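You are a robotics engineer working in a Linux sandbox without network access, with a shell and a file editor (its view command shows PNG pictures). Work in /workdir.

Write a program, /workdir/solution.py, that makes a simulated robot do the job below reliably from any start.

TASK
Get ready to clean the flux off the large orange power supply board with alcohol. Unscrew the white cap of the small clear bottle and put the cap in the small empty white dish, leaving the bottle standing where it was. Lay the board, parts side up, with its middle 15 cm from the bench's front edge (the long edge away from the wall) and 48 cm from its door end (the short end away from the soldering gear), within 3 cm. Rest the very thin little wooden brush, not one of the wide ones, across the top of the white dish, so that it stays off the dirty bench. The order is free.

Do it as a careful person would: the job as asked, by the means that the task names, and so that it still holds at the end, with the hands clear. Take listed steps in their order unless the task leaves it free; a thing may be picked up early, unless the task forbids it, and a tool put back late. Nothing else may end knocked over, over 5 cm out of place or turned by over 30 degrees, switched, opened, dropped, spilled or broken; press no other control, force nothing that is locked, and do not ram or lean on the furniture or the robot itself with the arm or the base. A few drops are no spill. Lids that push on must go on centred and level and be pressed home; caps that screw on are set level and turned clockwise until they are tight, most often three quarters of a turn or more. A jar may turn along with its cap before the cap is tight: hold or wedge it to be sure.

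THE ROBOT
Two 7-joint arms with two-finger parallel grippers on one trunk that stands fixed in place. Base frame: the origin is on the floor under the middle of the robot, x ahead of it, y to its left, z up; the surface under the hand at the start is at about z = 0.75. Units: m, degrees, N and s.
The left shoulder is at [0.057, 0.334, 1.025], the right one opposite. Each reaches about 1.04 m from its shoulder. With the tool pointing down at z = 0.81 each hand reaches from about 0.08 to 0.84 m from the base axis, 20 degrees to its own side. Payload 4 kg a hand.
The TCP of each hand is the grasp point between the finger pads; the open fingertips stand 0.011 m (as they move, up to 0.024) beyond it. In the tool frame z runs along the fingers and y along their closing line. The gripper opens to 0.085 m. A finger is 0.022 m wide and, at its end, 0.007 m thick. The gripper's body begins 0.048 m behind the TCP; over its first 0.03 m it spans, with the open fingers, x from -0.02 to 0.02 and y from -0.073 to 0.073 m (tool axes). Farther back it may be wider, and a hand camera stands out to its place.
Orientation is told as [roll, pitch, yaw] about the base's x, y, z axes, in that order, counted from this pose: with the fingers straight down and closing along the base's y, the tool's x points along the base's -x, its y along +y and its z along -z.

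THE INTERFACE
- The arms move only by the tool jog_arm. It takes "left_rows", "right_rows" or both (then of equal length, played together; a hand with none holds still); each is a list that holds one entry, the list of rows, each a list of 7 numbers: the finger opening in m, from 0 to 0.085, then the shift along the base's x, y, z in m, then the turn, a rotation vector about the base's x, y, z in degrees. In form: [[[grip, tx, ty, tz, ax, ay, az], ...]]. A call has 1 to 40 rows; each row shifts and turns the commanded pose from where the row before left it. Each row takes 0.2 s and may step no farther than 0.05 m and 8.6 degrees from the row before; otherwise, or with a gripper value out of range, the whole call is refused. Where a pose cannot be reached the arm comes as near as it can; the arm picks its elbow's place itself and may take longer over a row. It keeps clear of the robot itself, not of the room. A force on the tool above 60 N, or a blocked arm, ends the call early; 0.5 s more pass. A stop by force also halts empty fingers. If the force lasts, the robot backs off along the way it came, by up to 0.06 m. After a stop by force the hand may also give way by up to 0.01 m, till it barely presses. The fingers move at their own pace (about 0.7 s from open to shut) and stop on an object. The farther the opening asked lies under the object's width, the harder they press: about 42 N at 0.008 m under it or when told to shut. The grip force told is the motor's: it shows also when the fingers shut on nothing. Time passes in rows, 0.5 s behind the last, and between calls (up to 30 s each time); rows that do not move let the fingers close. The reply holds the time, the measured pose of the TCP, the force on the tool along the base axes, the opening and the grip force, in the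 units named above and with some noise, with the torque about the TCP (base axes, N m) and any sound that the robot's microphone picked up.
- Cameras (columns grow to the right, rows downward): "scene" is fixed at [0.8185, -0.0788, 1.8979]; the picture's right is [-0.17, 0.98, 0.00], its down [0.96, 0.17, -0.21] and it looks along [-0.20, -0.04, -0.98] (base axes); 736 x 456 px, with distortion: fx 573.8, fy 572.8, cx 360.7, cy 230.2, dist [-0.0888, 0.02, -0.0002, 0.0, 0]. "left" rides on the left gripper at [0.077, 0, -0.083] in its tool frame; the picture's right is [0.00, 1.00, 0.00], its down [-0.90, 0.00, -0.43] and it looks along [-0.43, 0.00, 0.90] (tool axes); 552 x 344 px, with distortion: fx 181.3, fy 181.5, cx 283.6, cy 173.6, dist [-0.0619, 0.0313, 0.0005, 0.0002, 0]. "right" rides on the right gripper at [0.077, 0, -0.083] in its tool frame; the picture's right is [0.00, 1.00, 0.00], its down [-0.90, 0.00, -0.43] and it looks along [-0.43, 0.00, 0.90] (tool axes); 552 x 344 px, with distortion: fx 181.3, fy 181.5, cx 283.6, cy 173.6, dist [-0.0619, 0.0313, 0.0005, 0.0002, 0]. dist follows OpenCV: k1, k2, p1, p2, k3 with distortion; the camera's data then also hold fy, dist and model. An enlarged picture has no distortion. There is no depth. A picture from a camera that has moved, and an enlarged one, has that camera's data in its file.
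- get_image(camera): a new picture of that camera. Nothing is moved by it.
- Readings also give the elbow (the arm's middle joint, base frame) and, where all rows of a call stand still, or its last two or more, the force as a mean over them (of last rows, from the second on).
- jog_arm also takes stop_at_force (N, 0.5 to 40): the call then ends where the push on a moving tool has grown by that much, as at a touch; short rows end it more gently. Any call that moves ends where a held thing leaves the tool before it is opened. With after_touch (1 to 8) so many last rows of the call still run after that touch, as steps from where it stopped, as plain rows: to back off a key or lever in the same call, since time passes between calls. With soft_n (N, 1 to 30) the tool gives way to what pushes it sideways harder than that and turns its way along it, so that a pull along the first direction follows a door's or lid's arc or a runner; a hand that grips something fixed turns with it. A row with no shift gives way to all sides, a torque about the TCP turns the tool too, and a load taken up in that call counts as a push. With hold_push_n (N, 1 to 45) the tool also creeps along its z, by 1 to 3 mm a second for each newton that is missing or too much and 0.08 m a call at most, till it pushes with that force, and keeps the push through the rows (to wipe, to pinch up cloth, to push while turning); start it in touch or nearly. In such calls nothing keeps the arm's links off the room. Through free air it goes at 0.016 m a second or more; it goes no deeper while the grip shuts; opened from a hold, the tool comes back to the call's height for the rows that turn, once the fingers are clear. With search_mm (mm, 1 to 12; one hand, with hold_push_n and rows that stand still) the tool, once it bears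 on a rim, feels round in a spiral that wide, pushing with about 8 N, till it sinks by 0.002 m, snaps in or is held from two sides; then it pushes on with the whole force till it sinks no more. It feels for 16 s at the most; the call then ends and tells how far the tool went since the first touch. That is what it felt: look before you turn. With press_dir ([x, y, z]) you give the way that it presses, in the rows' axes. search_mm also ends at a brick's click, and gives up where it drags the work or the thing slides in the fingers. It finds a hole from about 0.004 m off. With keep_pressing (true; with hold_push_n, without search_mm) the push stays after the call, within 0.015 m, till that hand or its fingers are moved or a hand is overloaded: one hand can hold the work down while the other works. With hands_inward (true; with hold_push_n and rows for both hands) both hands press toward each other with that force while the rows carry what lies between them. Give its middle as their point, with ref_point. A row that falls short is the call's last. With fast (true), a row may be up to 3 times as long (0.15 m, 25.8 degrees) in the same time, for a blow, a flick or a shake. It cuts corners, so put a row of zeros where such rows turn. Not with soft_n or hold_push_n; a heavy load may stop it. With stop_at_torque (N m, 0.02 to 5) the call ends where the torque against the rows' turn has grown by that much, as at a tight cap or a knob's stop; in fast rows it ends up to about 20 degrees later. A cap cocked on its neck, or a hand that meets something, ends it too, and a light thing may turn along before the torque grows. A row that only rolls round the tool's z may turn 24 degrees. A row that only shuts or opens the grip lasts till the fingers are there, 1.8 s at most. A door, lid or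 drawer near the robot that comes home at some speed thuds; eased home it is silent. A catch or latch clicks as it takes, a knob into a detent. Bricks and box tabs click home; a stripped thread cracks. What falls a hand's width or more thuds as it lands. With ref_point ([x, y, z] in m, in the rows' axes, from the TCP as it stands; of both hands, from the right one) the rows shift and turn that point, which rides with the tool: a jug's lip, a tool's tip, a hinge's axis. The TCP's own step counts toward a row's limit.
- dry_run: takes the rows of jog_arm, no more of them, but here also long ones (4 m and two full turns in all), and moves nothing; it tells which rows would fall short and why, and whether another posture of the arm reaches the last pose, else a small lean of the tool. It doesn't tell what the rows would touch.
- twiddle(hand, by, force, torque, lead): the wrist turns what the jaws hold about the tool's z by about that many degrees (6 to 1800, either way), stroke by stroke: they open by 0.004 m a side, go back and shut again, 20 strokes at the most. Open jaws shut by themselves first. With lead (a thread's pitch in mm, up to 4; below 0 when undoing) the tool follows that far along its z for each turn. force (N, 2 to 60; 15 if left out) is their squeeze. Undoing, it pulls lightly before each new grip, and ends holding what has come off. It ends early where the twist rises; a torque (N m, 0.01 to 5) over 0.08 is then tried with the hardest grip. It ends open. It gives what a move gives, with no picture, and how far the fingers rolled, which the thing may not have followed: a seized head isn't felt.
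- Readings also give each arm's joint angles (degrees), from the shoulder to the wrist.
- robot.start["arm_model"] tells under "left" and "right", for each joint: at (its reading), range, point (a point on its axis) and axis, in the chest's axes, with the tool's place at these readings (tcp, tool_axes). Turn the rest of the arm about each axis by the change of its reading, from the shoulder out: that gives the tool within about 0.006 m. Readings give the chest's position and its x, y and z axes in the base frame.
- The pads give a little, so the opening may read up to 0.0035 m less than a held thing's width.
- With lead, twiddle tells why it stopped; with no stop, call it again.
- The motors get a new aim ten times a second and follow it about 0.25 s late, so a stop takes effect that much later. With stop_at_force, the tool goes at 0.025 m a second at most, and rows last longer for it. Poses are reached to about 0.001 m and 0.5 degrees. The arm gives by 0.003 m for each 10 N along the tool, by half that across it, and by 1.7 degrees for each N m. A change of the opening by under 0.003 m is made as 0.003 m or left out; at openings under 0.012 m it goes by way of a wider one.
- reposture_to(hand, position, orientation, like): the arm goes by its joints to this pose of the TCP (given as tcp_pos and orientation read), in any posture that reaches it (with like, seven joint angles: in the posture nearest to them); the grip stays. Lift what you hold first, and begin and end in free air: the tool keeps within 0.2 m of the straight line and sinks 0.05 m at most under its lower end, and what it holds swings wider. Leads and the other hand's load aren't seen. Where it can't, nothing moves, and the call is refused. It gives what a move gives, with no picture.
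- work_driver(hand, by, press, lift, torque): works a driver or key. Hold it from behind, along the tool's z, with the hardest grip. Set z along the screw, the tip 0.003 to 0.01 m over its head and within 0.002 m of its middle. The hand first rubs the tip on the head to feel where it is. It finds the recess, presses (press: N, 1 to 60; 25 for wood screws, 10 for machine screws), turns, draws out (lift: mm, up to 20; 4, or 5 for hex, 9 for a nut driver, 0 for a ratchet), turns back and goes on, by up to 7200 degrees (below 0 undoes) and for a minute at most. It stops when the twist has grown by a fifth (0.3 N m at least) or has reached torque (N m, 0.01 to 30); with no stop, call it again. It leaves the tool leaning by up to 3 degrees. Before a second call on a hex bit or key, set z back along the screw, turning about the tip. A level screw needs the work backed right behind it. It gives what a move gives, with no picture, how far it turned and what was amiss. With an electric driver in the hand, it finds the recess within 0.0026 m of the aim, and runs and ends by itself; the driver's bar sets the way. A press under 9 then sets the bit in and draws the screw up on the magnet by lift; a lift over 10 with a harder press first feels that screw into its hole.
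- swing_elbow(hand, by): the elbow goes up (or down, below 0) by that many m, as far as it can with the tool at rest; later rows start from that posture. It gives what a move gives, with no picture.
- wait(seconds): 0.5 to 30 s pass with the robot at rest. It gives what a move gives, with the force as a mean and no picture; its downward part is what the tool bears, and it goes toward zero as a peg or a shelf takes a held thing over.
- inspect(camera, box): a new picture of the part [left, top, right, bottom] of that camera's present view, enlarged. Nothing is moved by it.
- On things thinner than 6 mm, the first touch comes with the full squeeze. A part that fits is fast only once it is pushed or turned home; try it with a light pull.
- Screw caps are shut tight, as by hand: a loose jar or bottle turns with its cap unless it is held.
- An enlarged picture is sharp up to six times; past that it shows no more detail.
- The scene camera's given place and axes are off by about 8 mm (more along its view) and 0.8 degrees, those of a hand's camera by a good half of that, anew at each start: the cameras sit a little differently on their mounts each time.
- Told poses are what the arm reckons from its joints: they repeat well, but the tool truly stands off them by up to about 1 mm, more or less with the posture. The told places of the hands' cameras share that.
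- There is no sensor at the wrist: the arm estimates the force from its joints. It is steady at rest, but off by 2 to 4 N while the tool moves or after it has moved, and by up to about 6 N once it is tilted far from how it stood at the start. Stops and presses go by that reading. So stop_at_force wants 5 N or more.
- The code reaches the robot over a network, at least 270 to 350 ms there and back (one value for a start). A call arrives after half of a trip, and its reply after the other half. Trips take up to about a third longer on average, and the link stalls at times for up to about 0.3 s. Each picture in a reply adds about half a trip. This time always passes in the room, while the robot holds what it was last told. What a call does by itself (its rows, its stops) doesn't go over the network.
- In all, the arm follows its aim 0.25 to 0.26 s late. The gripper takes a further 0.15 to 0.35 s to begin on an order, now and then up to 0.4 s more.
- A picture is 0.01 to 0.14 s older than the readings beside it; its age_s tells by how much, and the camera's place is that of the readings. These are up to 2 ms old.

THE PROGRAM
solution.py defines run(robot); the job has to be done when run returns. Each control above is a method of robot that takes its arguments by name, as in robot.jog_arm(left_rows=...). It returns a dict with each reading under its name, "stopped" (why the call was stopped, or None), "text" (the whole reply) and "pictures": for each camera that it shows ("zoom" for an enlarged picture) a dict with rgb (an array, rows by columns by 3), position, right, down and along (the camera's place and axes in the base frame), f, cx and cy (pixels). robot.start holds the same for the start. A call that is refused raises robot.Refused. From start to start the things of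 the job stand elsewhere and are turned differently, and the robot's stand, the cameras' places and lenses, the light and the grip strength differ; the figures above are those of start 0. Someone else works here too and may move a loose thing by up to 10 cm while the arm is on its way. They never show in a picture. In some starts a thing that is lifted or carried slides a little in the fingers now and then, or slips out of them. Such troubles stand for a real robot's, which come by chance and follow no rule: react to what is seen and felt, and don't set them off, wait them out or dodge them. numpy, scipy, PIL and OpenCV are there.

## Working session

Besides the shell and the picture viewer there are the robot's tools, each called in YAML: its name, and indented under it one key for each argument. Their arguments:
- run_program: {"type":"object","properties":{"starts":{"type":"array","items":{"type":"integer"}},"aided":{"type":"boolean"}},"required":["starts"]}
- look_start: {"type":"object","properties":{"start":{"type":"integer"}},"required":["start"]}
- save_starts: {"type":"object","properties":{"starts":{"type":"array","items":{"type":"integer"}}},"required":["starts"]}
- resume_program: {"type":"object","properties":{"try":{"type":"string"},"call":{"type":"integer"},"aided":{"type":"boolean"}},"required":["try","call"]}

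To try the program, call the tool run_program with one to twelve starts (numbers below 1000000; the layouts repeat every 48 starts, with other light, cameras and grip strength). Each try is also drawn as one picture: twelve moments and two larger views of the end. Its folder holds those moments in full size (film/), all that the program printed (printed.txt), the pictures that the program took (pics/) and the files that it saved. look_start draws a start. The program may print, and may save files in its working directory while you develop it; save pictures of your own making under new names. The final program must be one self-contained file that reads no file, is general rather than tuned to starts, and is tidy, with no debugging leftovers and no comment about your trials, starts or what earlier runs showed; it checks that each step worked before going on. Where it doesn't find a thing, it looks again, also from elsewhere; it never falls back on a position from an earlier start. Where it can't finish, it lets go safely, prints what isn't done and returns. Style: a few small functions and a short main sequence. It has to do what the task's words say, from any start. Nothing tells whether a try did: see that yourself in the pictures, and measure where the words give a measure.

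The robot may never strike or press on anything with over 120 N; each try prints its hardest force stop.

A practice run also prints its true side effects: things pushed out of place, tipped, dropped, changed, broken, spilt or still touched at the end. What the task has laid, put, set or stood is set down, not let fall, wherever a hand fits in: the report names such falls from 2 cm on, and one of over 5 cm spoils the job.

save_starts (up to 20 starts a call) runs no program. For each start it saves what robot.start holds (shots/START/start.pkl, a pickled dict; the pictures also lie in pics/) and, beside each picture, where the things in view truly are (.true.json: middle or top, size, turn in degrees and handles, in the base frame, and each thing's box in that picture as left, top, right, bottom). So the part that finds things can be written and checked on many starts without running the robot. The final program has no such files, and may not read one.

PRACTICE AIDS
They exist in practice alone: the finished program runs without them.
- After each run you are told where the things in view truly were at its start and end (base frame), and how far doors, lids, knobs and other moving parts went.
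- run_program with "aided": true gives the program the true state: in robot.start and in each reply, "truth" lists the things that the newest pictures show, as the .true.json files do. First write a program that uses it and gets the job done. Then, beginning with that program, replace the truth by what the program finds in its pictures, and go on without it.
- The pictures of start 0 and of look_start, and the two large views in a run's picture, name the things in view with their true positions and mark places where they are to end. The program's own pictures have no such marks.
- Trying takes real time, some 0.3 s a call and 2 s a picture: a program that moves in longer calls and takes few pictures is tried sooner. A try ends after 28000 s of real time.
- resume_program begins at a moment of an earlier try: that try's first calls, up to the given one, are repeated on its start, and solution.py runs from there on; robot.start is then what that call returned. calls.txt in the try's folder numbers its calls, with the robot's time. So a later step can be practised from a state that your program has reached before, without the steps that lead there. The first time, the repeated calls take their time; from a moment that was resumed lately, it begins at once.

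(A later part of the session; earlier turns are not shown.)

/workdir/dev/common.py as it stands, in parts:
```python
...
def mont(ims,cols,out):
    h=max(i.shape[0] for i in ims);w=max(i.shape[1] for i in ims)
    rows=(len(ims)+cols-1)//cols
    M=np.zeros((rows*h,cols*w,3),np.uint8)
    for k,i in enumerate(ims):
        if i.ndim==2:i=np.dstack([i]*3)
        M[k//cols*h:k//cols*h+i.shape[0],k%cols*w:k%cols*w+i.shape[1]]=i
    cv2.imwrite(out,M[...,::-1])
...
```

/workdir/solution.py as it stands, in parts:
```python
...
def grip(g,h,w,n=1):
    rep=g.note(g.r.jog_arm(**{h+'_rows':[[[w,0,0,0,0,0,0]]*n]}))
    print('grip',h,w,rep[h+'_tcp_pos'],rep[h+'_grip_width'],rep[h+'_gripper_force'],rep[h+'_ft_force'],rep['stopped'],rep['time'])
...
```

run_program:
  starts: [1,0]
  aided: true

```text
start 1: the program ran to its end; ended at 74 s after 50 calls; force stops 0; side effects: flux brush is still touched; picture: runs/005_start1/film.png
truly, at the start (base frame, m): small clear bottle middle [0.7, 0.05, 0.78], turned -90.0 degrees; cleaning dish middle [0.799, 0.089, 0.76], turned 59.0 degrees; power supply board middle [0.964, 0.002, 0.761], turned 90.0 degrees; workbench front top [0.67, -0.17, 0.75], turned -90.0 degrees; fine flux brush middle [0.625, 0.029, 0.753], turned -53.0 degrees; lid middle [0.7, 0.05, 0.808], turned -90.0 degrees
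truly, at the end (base frame, m): small clear bottle middle [0.7, 0.05, 0.78], turned -90.0 degrees; cleaning dish middle [0.799, 0.089, 0.76], turned 59.0 degrees; power supply board middle [0.692, -0.13, 0.761], turned 90.0 degrees; workbench front top [0.67, -0.17, 0.75], turned -90.0 degrees; fine flux brush middle [0.738, 0.068, 0.827], turned -39.0 degrees; lid middle [0.7, 0.05, 0.808], turned -90.0 degrees; switcher chip middle [0.688, -0.152, 0.756], turned 90.0 degrees; blown fuse middle [0.695, -0.182, 0.756], turned 90.0 degrees; tweezers leg middle [1.014, -0.09, 0.755], turned to -0.0 degrees (shut 0.0, open 4.0); steel tweezers middle [1.003, -0.092, 0.751], turned -173.0 degrees; blue thread tape middle [1.055, 0.129, 0.756], turned -90.0 degrees; narrow ribbon cable middle [1.045, 0.207, 0.756], turned to 2.0 degrees (shut -12.0, open 80.0); main circuit board middle [1.008, 0.296, 0.786], turned -92.0 degrees; wide ribbon cable middle [1.09, 0.184, 0.764], turned to -0.0 degrees (shut -12.0, open 80.0); red test probe middle [1.046, -0.146, 0.755], turned -155.0 degrees; volume shaft middle [1.097, 0.249, 0.798], turned to 0.0 degrees (shut 0.0, open 270.0)
truly, parts that move: tweezers leg turns from 0 (shut) to 4 (open) degrees: -0 at the start, -0 to -0 on the way, -0 at the end; narrow ribbon cable turns from -12 (shut) to 80 (open) degrees: 2 at the start, 2 to 2 on the way, 2 at the end; wide ribbon cable turns from -12 (shut) to 80 (open) degrees: -0 at the start, -0 to -0 on the way, -0 at the end; volume shaft turns from 0 (shut) to 270 (open) degrees: 0 at the start, 0 to 0 on the way, 0 at the end
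.1] [0.06, 0.06, 0.07] g 0.0307 43.1 stopped in row 12 (right hand): the force on the tool changed by as much as was asked; the commanded pose now lies on the row's line, as far along as the tool got t 52.2
   >> taken
  TRUE {'name': 'power supply board', 'centre': [0.692, -0.13, 0.761], 'size': [0.135, 0.094, 0.022], 'yaw': 90.0, 'tilt': 0, 'foot_top_z': [0.75, 0.772]}
grip right 0.04 [0.6693, -0.1171, 0.7838] 0.04 0.1 [-0.9, 1.4, -0.2] None 54.1
move right [ 0.6196 -0.1171  0.8374] -> [0.6192, -0.1173, 0.8376] [-0.1, 56.2, -180.0] q [43.4, 46.3, 11.9, 122.2, -35.9, -41.3, 0.0] F [-0.3, 1.2, -2.7] [0.14, -0.16, -0.06] g 0.04 0.0 None t 56.6
   >> taken
  TRUE {'name': 'power supply board', 'centre': [0.692, -0.13, 0.761], 'size': [0.135, 0.094, 0.022], 'yaw': 90.0, 'tilt': 0, 'foot_top_z': [0.75, 0.772]}
  TRUE {'name': 'blown fuse', 'centre': [0.695, -0.182, 0.756], 'size': [0.02, 0.005, 0.005], 'yaw': 90.0, 'tilt': 0, 'foot_top_z': [0.754, 0.759]}
move left [0.625 0.029 0.86 ] -> [0.6248, 0.0296, 0.8612] [0.0, 0.0, 127.0] q [50.5, 65.2, 66.6, 55.9, -56.6, 86.4, 52.1] F [-0.2, -0.3, 0.6] [0.1, -0.02, 0.01] g 0.0216 0.0 None t 60.1
   >> taken
move left [0.625 0.029 0.79 ] -> [0.6246, 0.0292, 0.7896] [0.0, 0.0, 126.9] q [51.2, 70.4, 64.8, 59.8, -60.0, 79.8, 54.4] F [-1.9, -0.7, 0.3] [0.16, -0.14, 0.14] g 0.0216 0.1 None t 62.7
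   >> taken
move left [0.625 0.029 0.775] -> [0.6249, 0.0289, 0.7752] [0.0, 0.0, 127.0] q [51.1, 71.4, 63.9, 60.2, -60.4, 78.4, 54.6] F [-0.4, -0.2, 1.2] [0.06, 0.01, 0.3] g 0.0216 0.1 None t 65.4
grip left 0 [0.6251, 0.0289, 0.7753] 0.0052 40.9 [-0.3, -0.5, 2.7] None 67.8
   >> taken
   >> taken
  TRUE {'name': 'fine flux brush', 'centre': [0.625, 0.029, 0.753], 'size': [0.103, 0.005, 0.005], 'yaw': -53.0, 'tilt': 0, 'foot_top_z': [0.75, 0.755]}
move left [0.625 0.029 0.85 ] -> [0.6251, 0.0286, 0.8488] [0.0, -0.1, 127.0] q [50.6, 66.0, 65.8, 56.3, -56.7, 85.1, 52.1] F [-1.0, -1.4, -0.2] [0.2, -0.04, 0.07] g 0.0052 40.1 None t 71.2
   >> taken
  TRUE {'name': 'fine flux brush', 'centre': [0.626, 0.028, 0.827], 'size': [0.103, 0.005, 0.005], 'yaw': -53.0, 'tilt': 1, 'foot_top_z': [0.824, 0.829]}
   >> left hand out of reach, approached as far as the arm can: row 7 (row 7: joint 4 at its end (1 is at the shoulder); short by 0.01 m and 1.0 degrees)
move left [0.799 0.089 0.85 ] -> [0.7376, 0.0684, 0.8494] [-0.2, 0.6, 141.4] q [22.5, 78.1, 64.2, 2.4, -63.7, 100.2, 18.3] F [0.1, -0.5, 0.5] [-0.07, -0.05, 0.15] g 0.0052 40.3 None t 74.3

start 0: the program ran to its end; ended at 54 s after 40 calls; force stops 0; side effects: flux brush is still touched; picture: runs/005_start0/film.png
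truly, at the start (base frame, m): small clear bottle middle [0.6, 0.1, 0.78], turned -90.0 degrees; cleaning dish middle [0.585, 0.19, 0.76], turned 92.0 degrees; power supply board middle [0.831, 0.124, 0.761], turned 90.0 degrees; workbench front top [0.57, -0.12, 0.75], turned -90.0 degrees; fine flux brush middle [0.516, 0.154, 0.753], turned -178.0 degrees; lid middle [0.6, 0.1, 0.808], turned -90.0 degrees; blown fuse middle [0.835, 0.072, 0.756], turned 90.0 degrees; player front panel middle [0.872, -0.278, 0.789], turned -5.0 degrees; tweezers leg middle [0.914, -0.041, 0.755], turned to -0.0 degrees (shut 0.0, open 4.0)
truly, at the end (base frame, m): small clear bottle middle [0.6, 0.1, 0.78], turned -90.0 degrees; cleaning dish middle [0.585, 0.19, 0.76], turned 92.0 degrees; power supply board middle [0.59, -0.079, 0.761], turned 90.0 degrees; workbench front top [0.57, -0.12, 0.75], turned -90.0 degrees; fine flux brush middle [0.585, 0.19, 0.827], turned -178.0 degrees; lid middle [0.6, 0.1, 0.808], turned -90.0 degrees; switcher chip middle [0.587, -0.102, 0.756], turned 90.0 degrees; blown fuse middle [0.594, -0.131, 0.756], turned 90.0 degrees; main circuit board middle [0.908, 0.346, 0.786], turned -92.0 degrees; narrow ribbon cable middle [0.946, 0.257, 0.756], turned to 2.0 degrees (shut -12.0, open 80.0); blue thread tape middle [0.955, 0.179, 0.756], turned -90.0 degrees; tweezers leg middle [0.914, -0.041, 0.755], turned to -0.0 degrees (shut 0.0, open 4.0); player front panel middle [0.872, -0.278, 0.789], turned -5.0 degrees; steel rule middle [0.911, -0.172, 0.751], turned -172.0 degrees; wide ribbon cable middle [0.99, 0.234, 0.764], turned to -0.0 degrees (shut -12.0, open 80.0); disc drive middle [0.968, 0.353, 0.764], turned -90.0 degrees
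truly, parts that move: tweezers leg turns from 0 (shut) to 4 (open) degrees: -0 at the start, -0 to -0 on the way, -0 at the end; narrow ribbon cable turns from -12 (shut) to 80 (open) degrees: 2 at the start, 2 to 2 on the way, 2 at the end; wide ribbon cable turns from -12 (shut) to 80 (open) degrees: -0 at the start, -0 to -0 on the way, -0 at the end; volume shaft turns from 0 (shut) to 270 (open) degrees: 0 at the start, 0 to 0 on the way, 0 at the end
 tool got
move right [ 0.5691 -0.0684  0.7805] -> [0.5699, -0.0678, 0.7854] [-0.3, 42.1, 179.7] q [45.0, 46.4, 6.1, 116.2, -56.4, -27.0, 17.7] F [-1.1, 0.3, 1.8] [-0.22, 0.01, 0.04] g 0.0308 40.0 stopped in row 12 (right hand): the force on the tool changed by as much as was asked; the commanded pose now lies on the row's line, as far along as the tool got t 32.2
   >> taken
  TRUE {'name': 'power supply board', 'centre': [0.592, -0.079, 0.761], 'size': [0.135, 0.094, 0.022], 'yaw': 90.0, 'tilt': 0, 'foot_top_z': [0.75, 0.772]}
grip right 0.04 [0.5689, -0.0679, 0.7853] 0.04 0.0 [-1.0, 0.9, 1.2] None 34.4
move right [ 0.5288 -0.0679  0.8499] -> [0.5283, -0.0676, 0.8501] [-0.4, 42.1, 179.7] q [54.0, 35.6, 12.5, 121.4, -70.9, -22.7, 29.6] F [-0.3, 2.1, 1.1] [-0.2, -0.04, -0.2] g 0.04 0.1 None t 36.9
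   >> taken
  TRUE {'name': 'power supply board', 'centre': [0.59, -0.079, 0.761], 'size': [0.135, 0.094, 0.022], 'yaw': 90.0, 'tilt': 0, 'foot_top_z': [0.75, 0.772]}
  TRUE {'name': 'blown fuse', 'centre': [0.594, -0.131, 0.756], 'size': [0.02, 0.005, 0.005], 'yaw': 90.0, 'tilt': 0, 'foot_top_z': [0.754, 0.759]}
move left [0.516 0.154 0.86 ] -> [0.516, 0.154, 0.8596] [0.0, -0.2, -177.9] q [22.9, 35.6, 3.2, 93.4, -2.6, 51.2, -20.8] F [0.3, 0.2, -0.3] [-0.29, 0.0, 0.09] g 0.0224 0.1 None t 39.6
   >> taken
move left [0.516 0.154 0.79 ] -> [0.5163, 0.1538, 0.7899] [0.2, 0.0, -177.9] q [22.6, 42.1, 2.8, 96.9, -3.1, 41.0, -20.4] F [-0.2, 1.2, 0.1] [-0.45, -0.03, 0.19] g 0.0224 0.0 None t 42.7
   >> taken
move left [0.516 0.154 0.775] -> [0.5152, 0.154, 0.7752] [0.1, 0.0, -177.9] q [22.6, 43.6, 2.7, 97.5, -3.2, 38.9, -20.3] F [0.1, 1.4, -0.2] [-0.35, -0.02, 0.01] g 0.0224 0.1 None t 45.9
grip left 0 [0.5159, 0.1546, 0.7754] 0.0051 39.1 [0.4, 1.3, 0.6] None 47.6
   >> taken
   >> taken
  TRUE {'name': 'fine flux brush', 'centre': [0.515, 0.155, 0.753], 'size': [0.103, 0.005, 0.005], 'yaw': -178.0, 'tilt': 0, 'foot_top_z': [0.75, 0.755]}
move left [0.516 0.154 0.85 ] -> [0.5155, 0.1536, 0.8499] [-0.1, -0.1, -177.9] q [23.2, 36.4, 3.3, 94.1, -2.5, 49.7, -21.0] F [-0.4, 0.3, 1.1] [-0.13, -0.07, 0.0] g 0.0051 38.8 None t 51.4
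   >> taken
  TRUE {'name': 'fine flux brush', 'centre': [0.515, 0.154, 0.827], 'size': [0.103, 0.005, 0.005], 'yaw': -178.0, 'tilt': 1, 'foot_top_z': [0.824, 0.83]}
move left [0.585 0.19  0.85 ] -> [0.5852, 0.19, 0.8501] [-0.1, -0.2, -177.9] q [16.7, 42.4, 3.3, 81.6, -2.7, 56.3, -14.8] F [0.7, 0.2, -0.4] [-0.24, 0.05, -0.02] g 0.0051 40.1 None t 53.7
```

```bash
cd /workdir; grep -v taken runs/005_start1/printed.txt | cut -c1-250 | head -24; cd dev; python3 -c "
from common import *
import glob
fs=sorted(glob.glob('../runs/005_start1/pics/*zoom*.png'))+sorted(glob.glob('../runs/005_start0/pics/*zoom*.png'))[:4]
ims=[cv2.resize(cv2.imread(f)[...,::-1],(480,300),interpolation=cv2.INTER_AREA) for f in fs]
mont(ims[:12],4,'m0.png')"
```

```text
move right [ 0.69  -0.13   0.785] -> [0.6898, -0.1297, 0.7857] [0.2, -0.3, -179.9] q [33.2, 67.2, 45.3, 51.7, -42.6, 74.7, 2.1] F [0.2, 0.0, -0.5] [0.08, 0.01, 0.03] g 0.0 34.7 None t 6.3
grip right 0.0 [0.6894, -0.1296, 0.7857] 0.0 34.4 [0.1, 0.2, -0.9] None 7.8
   >> stopped in row 17 (right hand): the force on the tool changed by as much as was asked; the commanded pose now lies on the row's line, as far along as the tool got
move right [ 0.69  -0.13   0.765] -> [0.6897, -0.1294, 0.7735] [0.2, -0.1, -179.9] q [33.3, 67.8, 44.7, 52.5, -42.8, 73.1, 2.4] F [1.3, -0.1, 0.4] [0.18, 0.27, 0.13] g 0.0 34.8 stopped in row 17 (right hand): the force on the tool changed by as much 
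move right [ 0.69  -0.13   0.785] -> [0.6897, -0.1299, 0.7855] [-0.2, 0.0, -179.8] q [33.2, 66.7, 44.6, 52.6, -42.4, 73.8, 2.5] F [1.0, 0.1, -1.4] [0.13, 0.16, 0.03] g 0.02 0.0 None t 13.6
grip right 0.02 [0.6896, -0.1299, 0.7852] 0.02 0.0 [1.1, 0.1, -1.4] None 14.8
   >> stopped in row 17 (right hand): the force on the tool changed by as much as was asked; the commanded pose now lies on the row's line, as far along as the tool got
move right [ 0.69  -0.13   0.765] -> [0.6897, -0.1301, 0.774] [-0.1, -0.1, -179.9] q [33.0, 67.6, 44.1, 52.9, -42.5, 72.7, 2.7] F [0.6, 0.3, -0.6] [0.08, 0.2, 0.04] g 0.02 0.0 stopped in row 17 (right hand): the force on the tool changed by as much a
move right [ 0.69  -0.13   0.785] -> [0.6906, -0.1298, 0.7844] [-0.2, 0.0, -179.9] q [32.9, 66.8, 44.1, 52.2, -42.0, 73.8, 2.3] F [0.5, 0.3, -2.6] [0.09, 0.22, -0.04] g 0.04 0.1 None t 20.6
grip right 0.04 [0.6906, -0.1298, 0.7844] 0.04 0.1 [0.6, 0.4, -2.5] None 21.9
   >> stopped in row 17 (right hand): the force on the tool changed by as much as was asked; the commanded pose now lies on the row's line, as far along as the tool got
move right [ 0.69  -0.13   0.765] -> [0.6898, -0.13, 0.7723] [0.3, 0.0, -179.8] q [33.1, 67.7, 43.8, 52.6, -41.9, 72.6, 2.2] F [0.4, -0.3, -1.2] [0.08, 0.19, 0.12] g 0.04 0.0 stopped in row 17 (right hand): the force on the tool changed by as much as
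move right [ 0.69 -0.13  0.85] -> [0.6904, -0.13, 0.85] [-0.2, 0.3, 179.6] q [32.3, 62.1, 44.2, 49.1, -39.0, 79.8, -0.3] F [-0.3, 0.9, -2.3] [0.03, 0.03, 0.05] g 0.04 0.0 None t 27.4
tilt 56
move right [0.892  0.0133 0.8468] -> [0.8921, 0.0136, 0.8466] [0.8, 55.7, -179.1] q [49.2, 78.0, 58.8, 50.1, -44.1, 20.3, -18.0] F [-0.1, 2.0, -1.2] [-0.02, 0.0, -0.04] g 0.04 0.0 None t 29.8
move right [0.9168 0.0133 0.8   ] -> [0.9163, 0.0126, 0.7991] [-0.2, 56.1, 179.4] q [45.8, 85.7, 63.6, 40.9, -46.2, 22.0, -24.4] F [-0.5, 2.0, -0.7] [-0.08, -0.04, -0.04] g 0.04 0.0 None t 32.7
move right [0.9417 0.0133 0.7833] -> [0.9423, 0.0147, 0.7833] [-0.2, 56.1, 179.9] q [40.3, 90.3, 68.4, 27.5, -44.2, 27.2, -32.2] F [-1.2, 2.3, -1.3] [-0.11, -0.07, -0.02] g 0.04 0.0 None t 36.1
grip right 0.02 [0.9422, 0.0146, 0.7834] 0.0307 42.5 [-1.4, 2.5, -1.0] None 38.5
  TRUE {'name': 'power supply board', 'centre': [0.965, 0.002, 0.761], 'size': [0.135, 0.094, 0.022], 'yaw': 90.0, 'tilt': 0, 'foot_top_z': [0.75, 0.772]}
move right [0.9322 0.0146 0.8134] -> [0.9316, 0.0142, 0.8126] [-0.3, 56.1, 179.8] q [43.0, 85.9, 64.8, 34.7, -44.7, 25.5, -26.4] F [-0.8, 2.6, -2.4] [-0.01, -0.06, -0.12] g 0.0307 43.2 None t 41.7
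  TRUE {'name': 'power supply board', 'centre': [0.954, 0.002, 0.791], 'size': [0.135, 0.094, 0.022], 'yaw': 90.0, 'tilt': 0, 'foot_top_z': [0.78, 0.802]}
move right [ 0.8422 -0.1174  0.8134] -> [0.8424, -0.1173, 0.8142] [-0.3, 56.1, 179.8] q [32.4, 61.8, 19.4, 80.4, -35.9, -14.0, 7.9] F [0.0, 2.3, -1.9] [0.04, 0.13, -0.05] g 0.0307 42.9 None t 45.7
move right [ 0.6682 -0.1174  0.8134] -> [0.6671, -0.1172, 0.8136] [-0.3, 56.2, 179.9] q [39.4, 51.4, 12.0, 114.2, -33.0, -38.5, 0.0] F [1.2, 1.5, -1.7] [0.17, 0.22, -0.05] g 0.0307 42.6 None t 48.4
  TRUE {'name': 'power supply board', 'centre': [0.69, -0.13, 0.791], 'size': [0.135, 0.094, 0.022], 'yaw': 90.0, 'tilt': 0, 'foot_top_z': [0.78, 0.802]}
```

View /workdir/dev/m0.png

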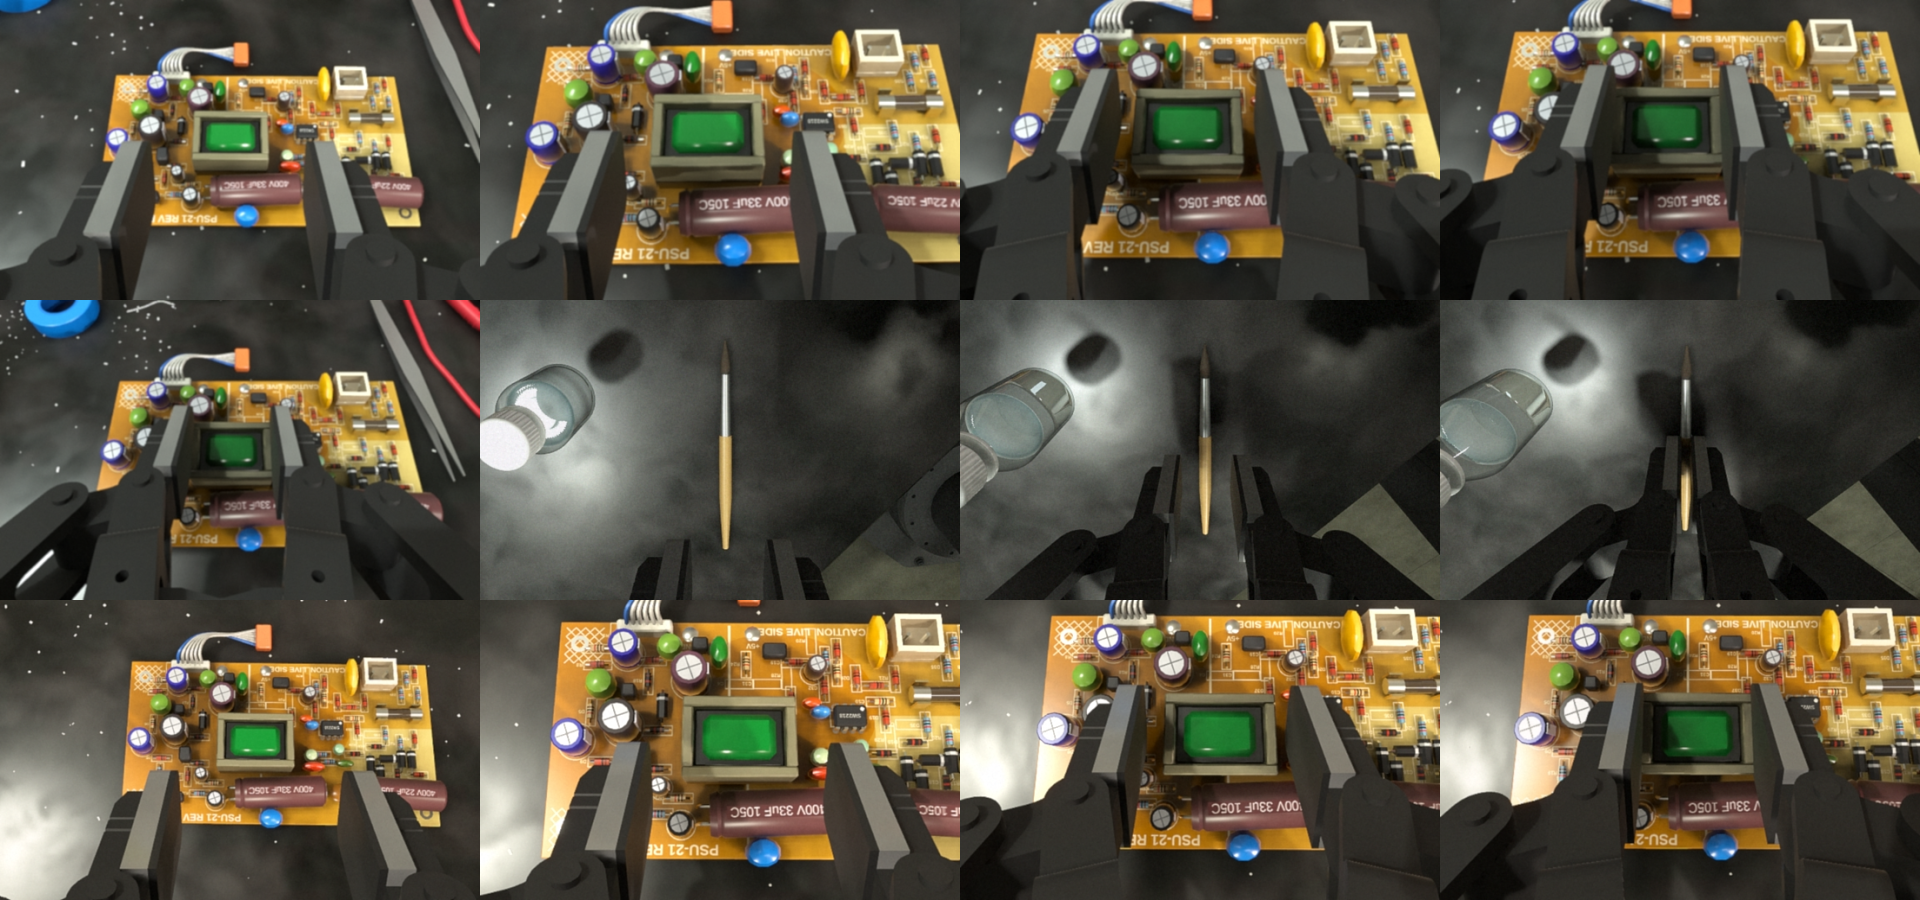

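```bash
cd /workdir; cat > dev/lib1.py <<'E'
import numpy as np, cv2, pickle
from scipy.spatial.transform import Rotation as Rot
BENCH=0.75;TIP=0.024;WRIST=0.334
DOWN=np.diag([-1.,1.,-1.]);OUT=np.diag([1.,-1.,-1.])
SIDE={'left':1,'right':-1}
def axes(pose):
    return Rot.from_euler('ZXY',[pose[3],pose[5],-pose[4]],degrees=True).as_matrix()@OUT
def project(pic,P):
    P=np.asarray(P,float)-np.asarray(pic['position'])
    z=P@np.asarray(pic['along']);x=P@np.asarray(pic['right'])/z;y=P@np.asarray(pic['down'])/z
    k1,k2,p1,p2,k3=pic['dist'] if pic.get('dist') is not None else np.zeros(5)
    r2=x*x+y*y;k=1+k1*r2+k2*r2*r2+k3*r2**3
    xd=x*k+2*p1*x*y+p2*(r2+2*x*x);yd=y*k+p1*(r2+2*y*y)+2*p2*x*y
    return np.stack([pic['f']*xd+pic['cx'],pic.get('fy',pic['f'])*yd+pic['cy']],-1)
class Rig:
    def __init__(s,robot):
        s.r=robot;s.state=robot.start;s.T={};s.log=[];s.note(robot.start)
        s.aim={h:s.pose(h) for h in SIDE};s.grip={h:.085 for h in SIDE}
        for h in SIDE:s.aim[h][3]=-SIDE[h]*180+(s.aim[h][3]%360-180)
    def note(s,rep):
        if 'left_tcp_pos' in rep: s.state=rep
        for l in rep['text'].split('\n'):
            if not l.startswith(('time','left_','right_','chest','taken')) and 'joints allow' not in l and 'times; it' not in l: print('   >>',l)
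        for t in rep.get('truth') or []: s.T[t['name']]=t
        return rep
    def pose(s,h):
        R=Rot.from_euler('xyz',s.state[h+'_orientation'],degrees=True).as_matrix()@DOWN
        a,r,l=Rot.from_matrix(R@OUT).as_euler('ZXY',degrees=True)
        return np.r_[s.state[h+'_tcp_pos']+TIP*R[:,2],a,-l,r]
    def move(s,step=0.04,opts={},**goals):
        n=int(max(max(np.linalg.norm((g-s.aim[h])[:3])/step,np.linalg.norm((g-s.aim[h])[3:])/7.5) for h,g in goals.items()))+1
        rows={}
        for h,g in goals.items():
            P=np.linspace(s.aim[h],g,n+1);R=[axes(p) for p in P];X=[p[:3]-TIP*r[:,2] for p,r in zip(P,R)]
            rows[h+'_rows']=[[[s.grip[h],*(X[i+1]-X[i]).tolist(),*Rot.from_matrix(R[i+1]@R[i].T).as_rotvec(degrees=True).tolist()] for i in range(n)]]
        rep=s.note(s.r.jog_arm(**rows,**opts))
        for h,g in goals.items():
            p=s.pose(h);p[3]=g[3]+(p[3]-g[3]+180)%360-180
            e=p-g
            s.aim[h]=p if rep['stopped'] or np.abs(e[:3]).max()>.0025 else np.array(g,float)
            print('move',h,np.round(g,4).tolist(),'err',np.round(e*[1e3,1e3,1e3,1,1,1],1).tolist(),'q',np.round(rep[h+'_joint angles']).tolist(),'F',rep[h+'_ft_force'],rep[h+'_wrist_torque'],'g',rep[h+'_grip_width'],rep[h+'_gripper_force'],'t',rep['time'])
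        return rep
    def jaws(s,h,w):
        s.grip[h]=w;return s.move(**{h:s.aim[h]})
    def keep(s,tag,cam,pic):
        p=dict(pic);p['rgb']=cv2.imencode('.png',p['rgb'])[1]
        s.log.append(dict(tag=tag,cam=cam,pic=p,T=dict(s.T),pose=s.pose(cam) if cam in SIDE else None))
    def snap(s,cam,tag):
        pic=s.note(s.r.get_image(camera=cam))['pictures'][cam];s.keep(tag,cam,pic);return pic
    def view(s,cam):
        pic=dict(s.r.start['pictures'][cam])
        if cam in SIDE:
            p=s.pose(cam);R=axes(p)
            pic.update(position=p[:3]+R@[0.077,0,-0.083-TIP],right=R[:,1],down=R@[-.902,0,-.431],along=R@[-.431,0,.902])
        return pic
    def zoom(s,cam,P,half,tag):
        pic=s.view(cam);H,W=pic['rgb'].shape[:2]
        uv=project(pic,np.array(P)+half*np.array([[1,1,0],[1,-1,0],[-1,1,0],[-1,-1,0]]))
        box=np.r_[np.clip(uv.min(0),0,[W-20,H-20]),np.clip(uv.max(0),20,[W,H])]
        return s.box(cam,box,tag)
    def box(s,cam,box,tag):
        z=s.note(s.r.inspect(camera=cam,box=[int(b) for b in box]))['pictures']['zoom'];s.keep(tag,cam,z);return z
    def save(s): pickle.dump(s.log,open('log.pkl','wb'))
def P(*a): return np.array(a,float)
def back(p,d,up=0):
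    q=p.copy();q[:3]-=d*axes(p)[:,2];q[2]+=up;return q
def stretch(h,p): return np.linalg.norm(p[:3]-WRIST*axes(p)[:,2]-[.06,.33*SIDE[h],1.025])
def calib_moves(g):
    for a in (180,90,0):
        g.move(**{h:P(.63,.19*s-.03,.89,-s*a,0,0) for h,s in SIDE.items()})
        for h in SIDE:g.snap(h,'cal')
    g.move(**{h:P(.56,.19*s-.03,.87,-s*25,45,0) for h,s in SIDE.items()})
    for h in SIDE:g.snap(h,'cal')
    g.move(**{h:P(.41,.22*s,1.06,0,35,0) for h,s in SIDE.items()})
    for h in SIDE:g.snap(h,'home')
E
cat > dev/e4.py <<'E'
def run(robot):
    g=Rig(robot);T=g.T
    calib_moves(g)
    for h in SIDE:
        for x,y in ((.6,-.15),(.6,.2),(.88,-.12),(.88,.2)):
            g.zoom(h,[x,y,.76],.2,'tile')
    g.zoom('scene',[.75,.05,.76],.35,'tile')
    for h,names in (('left',('lid','cleaning dish','fine flux brush')),('right',('lid','power supply board','cleaning dish'))):
        for n in names:
            c=np.array(T[n]['centre']);head=np.degrees(np.arctan2(c[1]-.33*SIDE[h],c[0]-.06))
            for lean in range(5,75,5):
                p=back(P(c[0],c[1],.81,head,lean,0),.05,0)
                if stretch(h,p)<.72:break
            if (h,n)==('right','lid'):p=P(c[0]-.02,c[1]-.04,.81,60,70,0)
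            g.move(**{h:p})
            g.zoom(h,c,.09 if 'b' in n else .05,n)
            if (h,n)==('right','lid'):g.move(**{h:back(p,0,.05)})
        g.move(**{h:P(.41,.22*SIDE[h],1.06,0,35,0)})
    g.save()
E
cat dev/lib1.py dev/e4.py > solution.py
```

```text
(no output)
```

run_program:
  starts: [0,2,3,4,6,10,17,20,25,28,29,30]
  aided: true

```text
start 0: the program ran to its end; ended at 63 s after 39 calls; force stops 0; side effects: none; picture: runs/006_start0/film.png
truly, at the start (base frame, m): small clear bottle middle [0.6, 0.1, 0.78], turned -90.0 degrees; cleaning dish middle [0.585, 0.19, 0.76], turned 92.0 degrees; power supply board middle [0.831, 0.124, 0.761], turned 90.0 degrees; workbench front top [0.57, -0.12, 0.75], turned -90.0 degrees; fine flux brush middle [0.516, 0.154, 0.753], turned -178.0 degrees; lid middle [0.6, 0.1, 0.808], turned -90.0 degrees; blown fuse middle [0.835, 0.072, 0.756], turned 90.0 degrees; player front panel middle [0.872, -0.278, 0.789], turned -5.0 degrees; tweezers leg middle [0.914, -0.041, 0.755], turned to -0.0 degrees (shut 0.0, open 4.0)
truly, at the end (base frame, m): small clear bottle middle [0.6, 0.1, 0.78], turned -90.0 degrees; cleaning dish middle [0.585, 0.19, 0.76], turned 92.0 degrees; power supply board middle [0.831, 0.124, 0.761], turned 90.0 degrees; workbench front top [0.57, -0.12, 0.75], turned -90.0 degrees; fine flux brush middle [0.516, 0.154, 0.753], turned -178.0 degrees; lid middle [0.6, 0.1, 0.808], turned -90.0 degrees
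truly, parts that move: tweezers leg turns from 0 (shut) to 4 (open) degrees: -0 at the start, -0 to -0 on the way, -0 at the end; meter dial turns from 0 (shut) to 180 (open) degrees: 90 at the start, 90 to 90 on the way, 90 at the end; narrow ribbon cable turns from -12 (shut) to 80 (open) degrees: 2 at the start, 2 to 2 on the way, 2 at the end; wide ribbon cable turns from -12 (shut) to 80 (open) degrees: -0 at the start, -0 to -0 on the way, -0 at the end; volume shaft turns from 0 (shut) to 270 (open) degrees: 0 at the start, 0 to 0 on the way, 0 at the end
[-0.2, 0.5, -0.4, -0.0, 0.1, 0.3] q [38.0, 29.0, 32.0, 135.0, 41.0, -34.0, -36.0] F [0.3, -1.2, -2.4] [-0.07, -0.11, 0.19] g 0.0853 0.1 t 16.8
move right [0.56, -0.22, 0.87, 25.0, 45.0, 0.0] err [-0.5, -0.8, 0.3, -0.0, -0.3, 0.1] q [-27.0, 32.0, -39.0, 134.0, -5.0, -22.0, 31.0] F [-0.5, 3.5, 1.6] [-0.63, 0.15, -0.31] g 0.0853 0.0 t 16.8
move left [0.41, 0.22, 1.06, 0.0, 35.0, 0.0] err [0.6, -0.6, -0.2, -0.1, 0.1, 0.2] q [61.0, -16.0, 19.0, 123.0, 37.0, 50.0, -60.0] F [1.2, -1.0, -1.1] [-0.06, 0.0, -0.03] g 0.0853 0.1 t 23.5
move right [0.41, -0.22, 1.06, 0.0, 35.0, 0.0] err [-0.1, 0.3, -0.5, -0.1, -0.1, 0.0] q [21.0, -14.0, -10.0, 122.0, 22.0, 43.0, -43.0] F [-1.4, 1.8, -1.0] [-0.36, -0.33, -0.11] g 0.0853 0.2 t 23.5
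move left [0.596, 0.1017, 0.8598, -23.0704, 5.0, 0.0] err [-0.3, 0.5, 0.7, 0.2, 0.1, 0.0] q [34.0, 42.0, 19.0, 78.0, -16.0, 58.0, 11.0] F [1.4, -0.3, 0.6] [-0.23, 0.2, 0.03] g 0.0853 0.1 t 34.2
move left [0.5808, 0.1911, 0.8598, -14.9314, 5.0, 0.0] err [-0.5, 0.0, -0.2, -0.1, -0.1, 0.0] q [28.0, 37.0, 21.0, 88.0, -16.0, 53.0, 13.0] F [0.0, 0.3, 0.6] [-0.24, -0.06, -0.02] g 0.0853 0.0 t 37.0
move left [0.5119, 0.1556, 0.8598, -21.1048, 5.0, 0.0] err [-0.4, 0.5, -0.5, 0.1, 0.1, 0.0] q [35.0, 31.0, 21.0, 100.0, -15.0, 47.0, 13.0] F [0.0, 0.7, -0.5] [-0.25, 0.13, 0.04] g 0.0853 0.2 t 38.9
move left [0.41, 0.22, 1.06, 0.0, 35.0, 0.0] err [0.4, -0.1, 0.6, -0.3, 0.1, -0.1] q [42.0, -15.0, 6.0, 123.0, 30.0, 46.0, -52.0] F [0.5, -1.7, -1.5] [0.06, -0.1, 0.17] g 0.0853 0.1 t 41.9
move right [0.58, 0.06, 0.81, 60.0, 70.0, 0.0] err [-1.6, -0.1, -0.0, 0.1, 0.0, -0.3] q [-26.0, 96.0, -73.0, 116.0, 175.0, 32.0, -81.0] F [-0.3, 2.5, 0.5] [-0.49, -0.11, -0.27] g 0.0853 0.1 t 48.3
move right [0.58, 0.06, 0.86, 60.0, 70.0, 0.0] err [0.1, -0.4, -0.0, -0.1, 0.0, -0.3] q [-26.0, 94.0, -81.0, 117.0, 161.0, 34.0, -70.0] F [-2.2, 3.0, -0.3] [-0.43, -0.11, -0.59] g 0.0853 0.1 t 51.0
move right [0.8095, 0.1113, 0.8533, 30.4915, 30.0, 0.0] err [0.2, -1.3, 0.8, 0.1, 0.1, -0.3] q [20.0, 78.0, -74.0, 28.0, 79.0, 65.0, -17.0] F [-1.6, -0.3, 0.5] [-0.08, -0.22, -0.2] g 0.0853 0.1 t 54.8
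move right [0.5788, 0.1839, 0.8592, 44.7259, 10.0, 0.0] err [-0.8, -0.7, 0.3, 0.1, 0.0, -0.1] q [29.0, 73.0, -75.0, 39.0, 72.0, 85.0, -22.0] F [-1.1, -0.3, 1.1] [-0.05, -0.24, 0.07] g 0.0853 0.0 t 58.1
move right [0.41, -0.22, 1.06, 0.0, 35.0, 0.0] err [-0.4, -0.8, 0.1, 0.0, 0.2, 0.0] q [-56.0, 34.0, -128.0, 122.0, 62.0, 78.0, -88.0] F [-1.1, 2.5, 0.8] [-0.35, 0.01, -0.21] g 0.0853 0.0 t 62.5

start 2: the program ran to its end; ended at 62 s after 39 calls; force stops 0; side effects: none; picture: runs/006_start2/film.png
truly, at the start (base frame, m): small clear bottle middle [0.65, 0.0, 0.78], turned -90.0 degrees; cleaning dish middle [0.648, 0.174, 0.76], turned 30.0 degrees; power supply board middle [0.878, -0.023, 0.761], turned 90.0 degrees; workbench front top [0.62, -0.22, 0.75], turned -90.0 degrees; fine flux brush middle [0.744, -0.254, 0.753], turned 118.0 degrees; lid middle [0.65, 0.0, 0.808], turned -90.0 degrees
truly, at the end (base frame, m): small clear bottle middle [0.65, 0.0, 0.78], turned -90.0 degrees; cleaning dish middle [0.648, 0.174, 0.76], turned 30.0 degrees; power supply board middle [0.878, -0.023, 0.761], turned 90.0 degrees; workbench front top [0.62, -0.22, 0.75], turned -90.0 degrees; fine flux brush middle [0.744, -0.254, 0.753], turned 118.0 degrees; lid middle [0.65, 0.0, 0.808], turned -90.0 degrees
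truly, parts that move: tweezers leg turns from 0 (shut) to 4 (open) degrees: -0 at the start, -0 to -0 on the way, -0 at the end; narrow ribbon cable turns from -12 (shut) to 80 (open) degrees: 2 at the start, 2 to 2 on the way, 2 at the end; wide ribbon cable turns from -12 (shut) to 80 (open) degrees: -0 at the start, -0 to -0 on the way, -0 at the end; disc tray slides from 0 (shut) to 90 (open) mm: 0 at the start, 0 to 0 on the way, 0 at the end; volume shaft turns from 0 (shut) to 270 (open) degrees: 0 at the start, 0 to 0 on the way, 0 at the end
, 0.16, -0.2] g 0.0851 0.0 t 15.1
move left [0.41, 0.22, 1.06, 0.0, 35.0, 0.0] err [0.9, 0.6, -0.6, 0.2, 0.1, 0.1] q [58.0, -16.0, 17.0, 123.0, 36.0, 49.0, -59.0] F [1.5, -1.3, 0.7] [0.16, 0.35, 0.09] g 0.0851 0.1 t 21.8
move right [0.41, -0.22, 1.06, 0.0, 35.0, 0.0] err [0.5, 0.3, -0.2, 0.0, 0.0, -0.1] q [24.0, -14.0, -8.0, 123.0, 23.0, 44.0, -45.0] F [-1.2, 1.6, 2.3] [-0.23, 0.07, -0.14] g 0.0851 0.2 t 21.8
move left [0.6462, 0.0021, 0.8598, -29.2192, 5.0, 0.0] err [0.9, 0.3, -0.1, -0.1, -0.0, 0.0] q [35.0, 54.0, 14.0, 52.0, -13.0, 71.0, 7.0] F [0.9, -0.5, 1.2] [0.08, 0.2, -0.1] g 0.0851 0.0 t 30.8
move left [0.6438, 0.1751, 0.8598, -14.8586, 5.0, 0.0] err [0.5, 0.0, -0.1, -0.1, -0.1, -0.1] q [24.0, 44.0, 18.0, 72.0, -15.0, 61.0, 10.0] F [0.9, -1.2, -1.4] [0.06, 0.08, -0.15] g 0.0851 0.0 t 33.9
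move left [0.725, -0.2378, 0.8533, -40.4907, 30.0, 0.0] err [0.7, 0.8, 0.5, 0.2, 0.0, -0.1] q [43.0, 70.0, 13.0, 26.0, -14.0, 55.0, 4.0] F [1.2, -1.7, 0.1] [0.13, 0.09, -0.03] g 0.0851 0.1 t 38.2
move left [0.41, 0.22, 1.06, 0.0, 35.0, 0.0] err [0.3, -0.5, 0.3, -0.2, 0.2, 0.2] q [83.0, -20.0, 33.0, 124.0, 46.0, 56.0, -70.0] F [1.9, -1.8, -1.2] [0.09, 0.16, 0.09] g 0.0851 0.0 t 43.7
move right [0.63, -0.04, 0.81, 60.0, 70.0, 0.0] err [0.2, -0.0, 0.7, 0.2, 0.1, 0.1] q [137.0, -96.0, 106.0, 112.0, 154.0, 14.0, -55.0] F [-1.3, 0.5, 1.2] [-0.19, -0.04, -0.26] g 0.0851 0.1 t 50.9
move right [0.63, -0.04, 0.86, 60.0, 70.0, 0.0] err [0.2, -0.3, -0.8, 0.2, 0.1, 0.1] q [137.0, -91.0, 102.0, 114.0, 145.0, 14.0, -53.0] F [-0.3, 0.0, 1.1] [-0.13, 0.02, -0.17] g 0.0851 0.0 t 53.4
   >> right hand out of reach, approached as far as the arm can: row 8 (row 8: joint 1 at its end (1 is at the shoulder); short by 0.02 m and 5.0 degrees)
move right [0.8546, -0.0318, 0.8533, 20.5714, 30.0, 0.0] err [-18.7, -1.4, -0.1, 3.5, 3.1, -0.1] q [176.0, -78.0, 97.0, 55.0, 92.0, 62.0, -30.0] F [-1.5, 1.9, 2.2] [-0.34, 0.13, -0.19] g 0.0851 0.1 t 56.4
   >> right hand out of reach, approached as far as the arm can: row 1 (row 1: joint 1 at its end (1 is at the shoulder); short by 0.023 m and 2.0 degrees)
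move right [0.6382, 0.1656, 0.8583, 40.6013, 15.0, 0.0] err [188.6, -192.4, -5.0, -16.1, 17.8, 0.2] q [175.0, -80.0, 92.0, 57.0, 97.0, 65.0, -31.0] F [-0.6, 0.9, 1.4] [-0.09, 0.05, -0.14] g 0.0851 0.0 t 58.2
move right [0.41, -0.22, 1.06, 0.0, 35.0, 0.0] err [0.6, -0.0, 0.7, 0.2, 0.4, 0.1] q [132.0, -42.0, 46.0, 124.0, 64.0, 92.0, -95.0] F [0.1, 0.6, 2.6] [-0.08, 0.41, -0.05] g 0.0851 0.1 t 62.3

start 3: the program ran to its end; ended at 61 s after 39 calls; force stops 0; side effects: none; picture: runs/006_start3/film.png
truly, at the start (base frame, m): small clear bottle middle [0.7, 0.05, 0.78], turned -90.0 degrees; cleaning dish middle [0.737, 0.277, 0.76], turned -95.0 degrees; power supply board middle [0.956, 0.086, 0.761], turned 90.0 degrees; workbench front top [0.67, -0.17, 0.75], turned -90.0 degrees; fine flux brush middle [0.652, 0.118, 0.753], turned -5.0 degrees; lid middle [0.7, 0.05, 0.808], turned -90.0 degrees
truly, at the end (base frame, m): small clear bottle middle [0.7, 0.05, 0.78], turned -90.0 degrees; cleaning dish middle [0.737, 0.277, 0.76], turned -95.0 degrees; power supply board middle [0.956, 0.086, 0.761], turned 90.0 degrees; workbench front top [0.67, -0.17, 0.75], turned -90.0 degrees; fine flux brush middle [0.652, 0.118, 0.753], turned -5.0 degrees; lid middle [0.7, 0.05, 0.808], turned -90.0 degrees
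truly, parts that move: tweezers leg turns from 0 (shut) to 4 (open) degrees: -0 at the start, -0 to -0 on the way, -0 at the end; narrow ribbon cable turns from -12 (shut) to 80 (open) degrees: 2 at the start, 2 to 2 on the way, 2 at the end; wide ribbon cable turns from -12 (shut) to 80 (open) degrees: -0 at the start, -0 to -0 on the way, -0 at the end; disc tray slides from 0 (shut) to 90 (open) mm: 0 at the start, 0 to 0 on the way, 0 at the end; front ribbon cable turns from -12 (shut) to 80 (open) degrees: -0 at the start, -0 to -0 on the way, -0 at the end
5.0, 0.0] err [0.0, -0.1, -0.4, 0.1, 0.0, 0.2] q [22.0, 27.0, 11.0, 134.0, 27.0, -28.0, -19.0] F [1.3, 0.0, 0.2] [0.01, 0.17, -0.26] g 0.0851 0.0 t 14.9
move right [0.56, -0.22, 0.87, 25.0, 45.0, 0.0] err [-0.2, -0.5, -0.1, 0.1, 0.0, -0.1] q [-27.0, 32.0, -38.0, 134.0, -3.0, -23.0, 29.0] F [1.5, -0.4, -1.8] [0.28, 0.01, -0.01] g 0.0851 0.0 t 14.9
move left [0.41, 0.22, 1.06, 0.0, 35.0, 0.0] err [-0.6, 0.1, -0.3, -0.1, 0.0, 0.1] q [58.0, -16.0, 17.0, 123.0, 36.0, 49.0, -59.0] F [1.0, 0.0, -0.6] [0.16, 0.19, -0.27] g 0.0851 0.0 t 22.7
move right [0.41, -0.22, 1.06, 0.0, 35.0, 0.0] err [1.1, -0.3, 0.1, 0.4, -0.1, -0.2] q [18.0, -14.0, -12.0, 122.0, 21.0, 43.0, -41.0] F [-0.1, 0.4, -1.8] [0.06, -0.15, -0.18] g 0.0851 0.0 t 22.7
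move left [0.696, 0.0517, 0.8598, -23.6294, 5.0, 0.0] err [-0.2, 0.5, -0.2, -0.2, -0.2, 0.1] q [28.0, 58.0, 14.0, 43.0, -12.0, 75.0, 5.0] F [-0.2, 0.5, -0.7] [-0.13, 0.01, -0.22] g 0.0851 0.0 t 31.6
move left [0.7327, 0.2773, 0.8598, -4.4764, 5.0, 0.0] err [-0.2, -0.3, -0.5, -0.0, 0.0, -0.1] q [11.0, 54.0, 18.0, 51.0, -16.0, 71.0, 8.0] F [0.0, 0.0, 0.2] [-0.08, 0.04, -0.2] g 0.0851 0.0 t 34.1
move left [0.6479, 0.1195, 0.8598, -19.7029, 5.0, 0.0] err [0.5, 0.4, -1.8, -0.0, 0.1, -0.2] q [26.0, 47.0, 14.0, 67.0, -12.0, 62.0, 8.0] F [0.9, 0.3, 0.1] [-0.05, 0.17, -0.35] g 0.0851 0.0 t 37.2
move left [0.41, 0.22, 1.06, 0.0, 35.0, 0.0] err [0.4, -0.6, -0.7, 0.1, 0.1, 0.1] q [47.0, -15.0, 9.0, 123.0, 32.0, 47.0, -55.0] F [1.8, 0.5, -0.2] [0.2, 0.13, -0.31] g 0.0851 0.1 t 41.3
move right [0.68, 0.01, 0.81, 60.0, 70.0, 0.0] err [1.1, -0.4, -0.0, 0.1, -0.1, -0.1] q [-29.0, 92.0, -71.0, 98.0, 175.0, 10.0, -84.0] F [-0.8, -0.4, -1.0] [0.28, -0.14, -0.18] g 0.0851 0.0 t 47.1
move right [0.68, 0.01, 0.86, 60.0, 70.0, 0.0] err [1.0, -0.1, -0.0, 0.2, -0.1, 0.0] q [-30.0, 86.0, -74.0, 100.0, 158.0, 10.0, -72.0] F [-0.3, -0.4, -0.7] [0.18, 0.03, -0.12] g 0.0851 0.0 t 48.9
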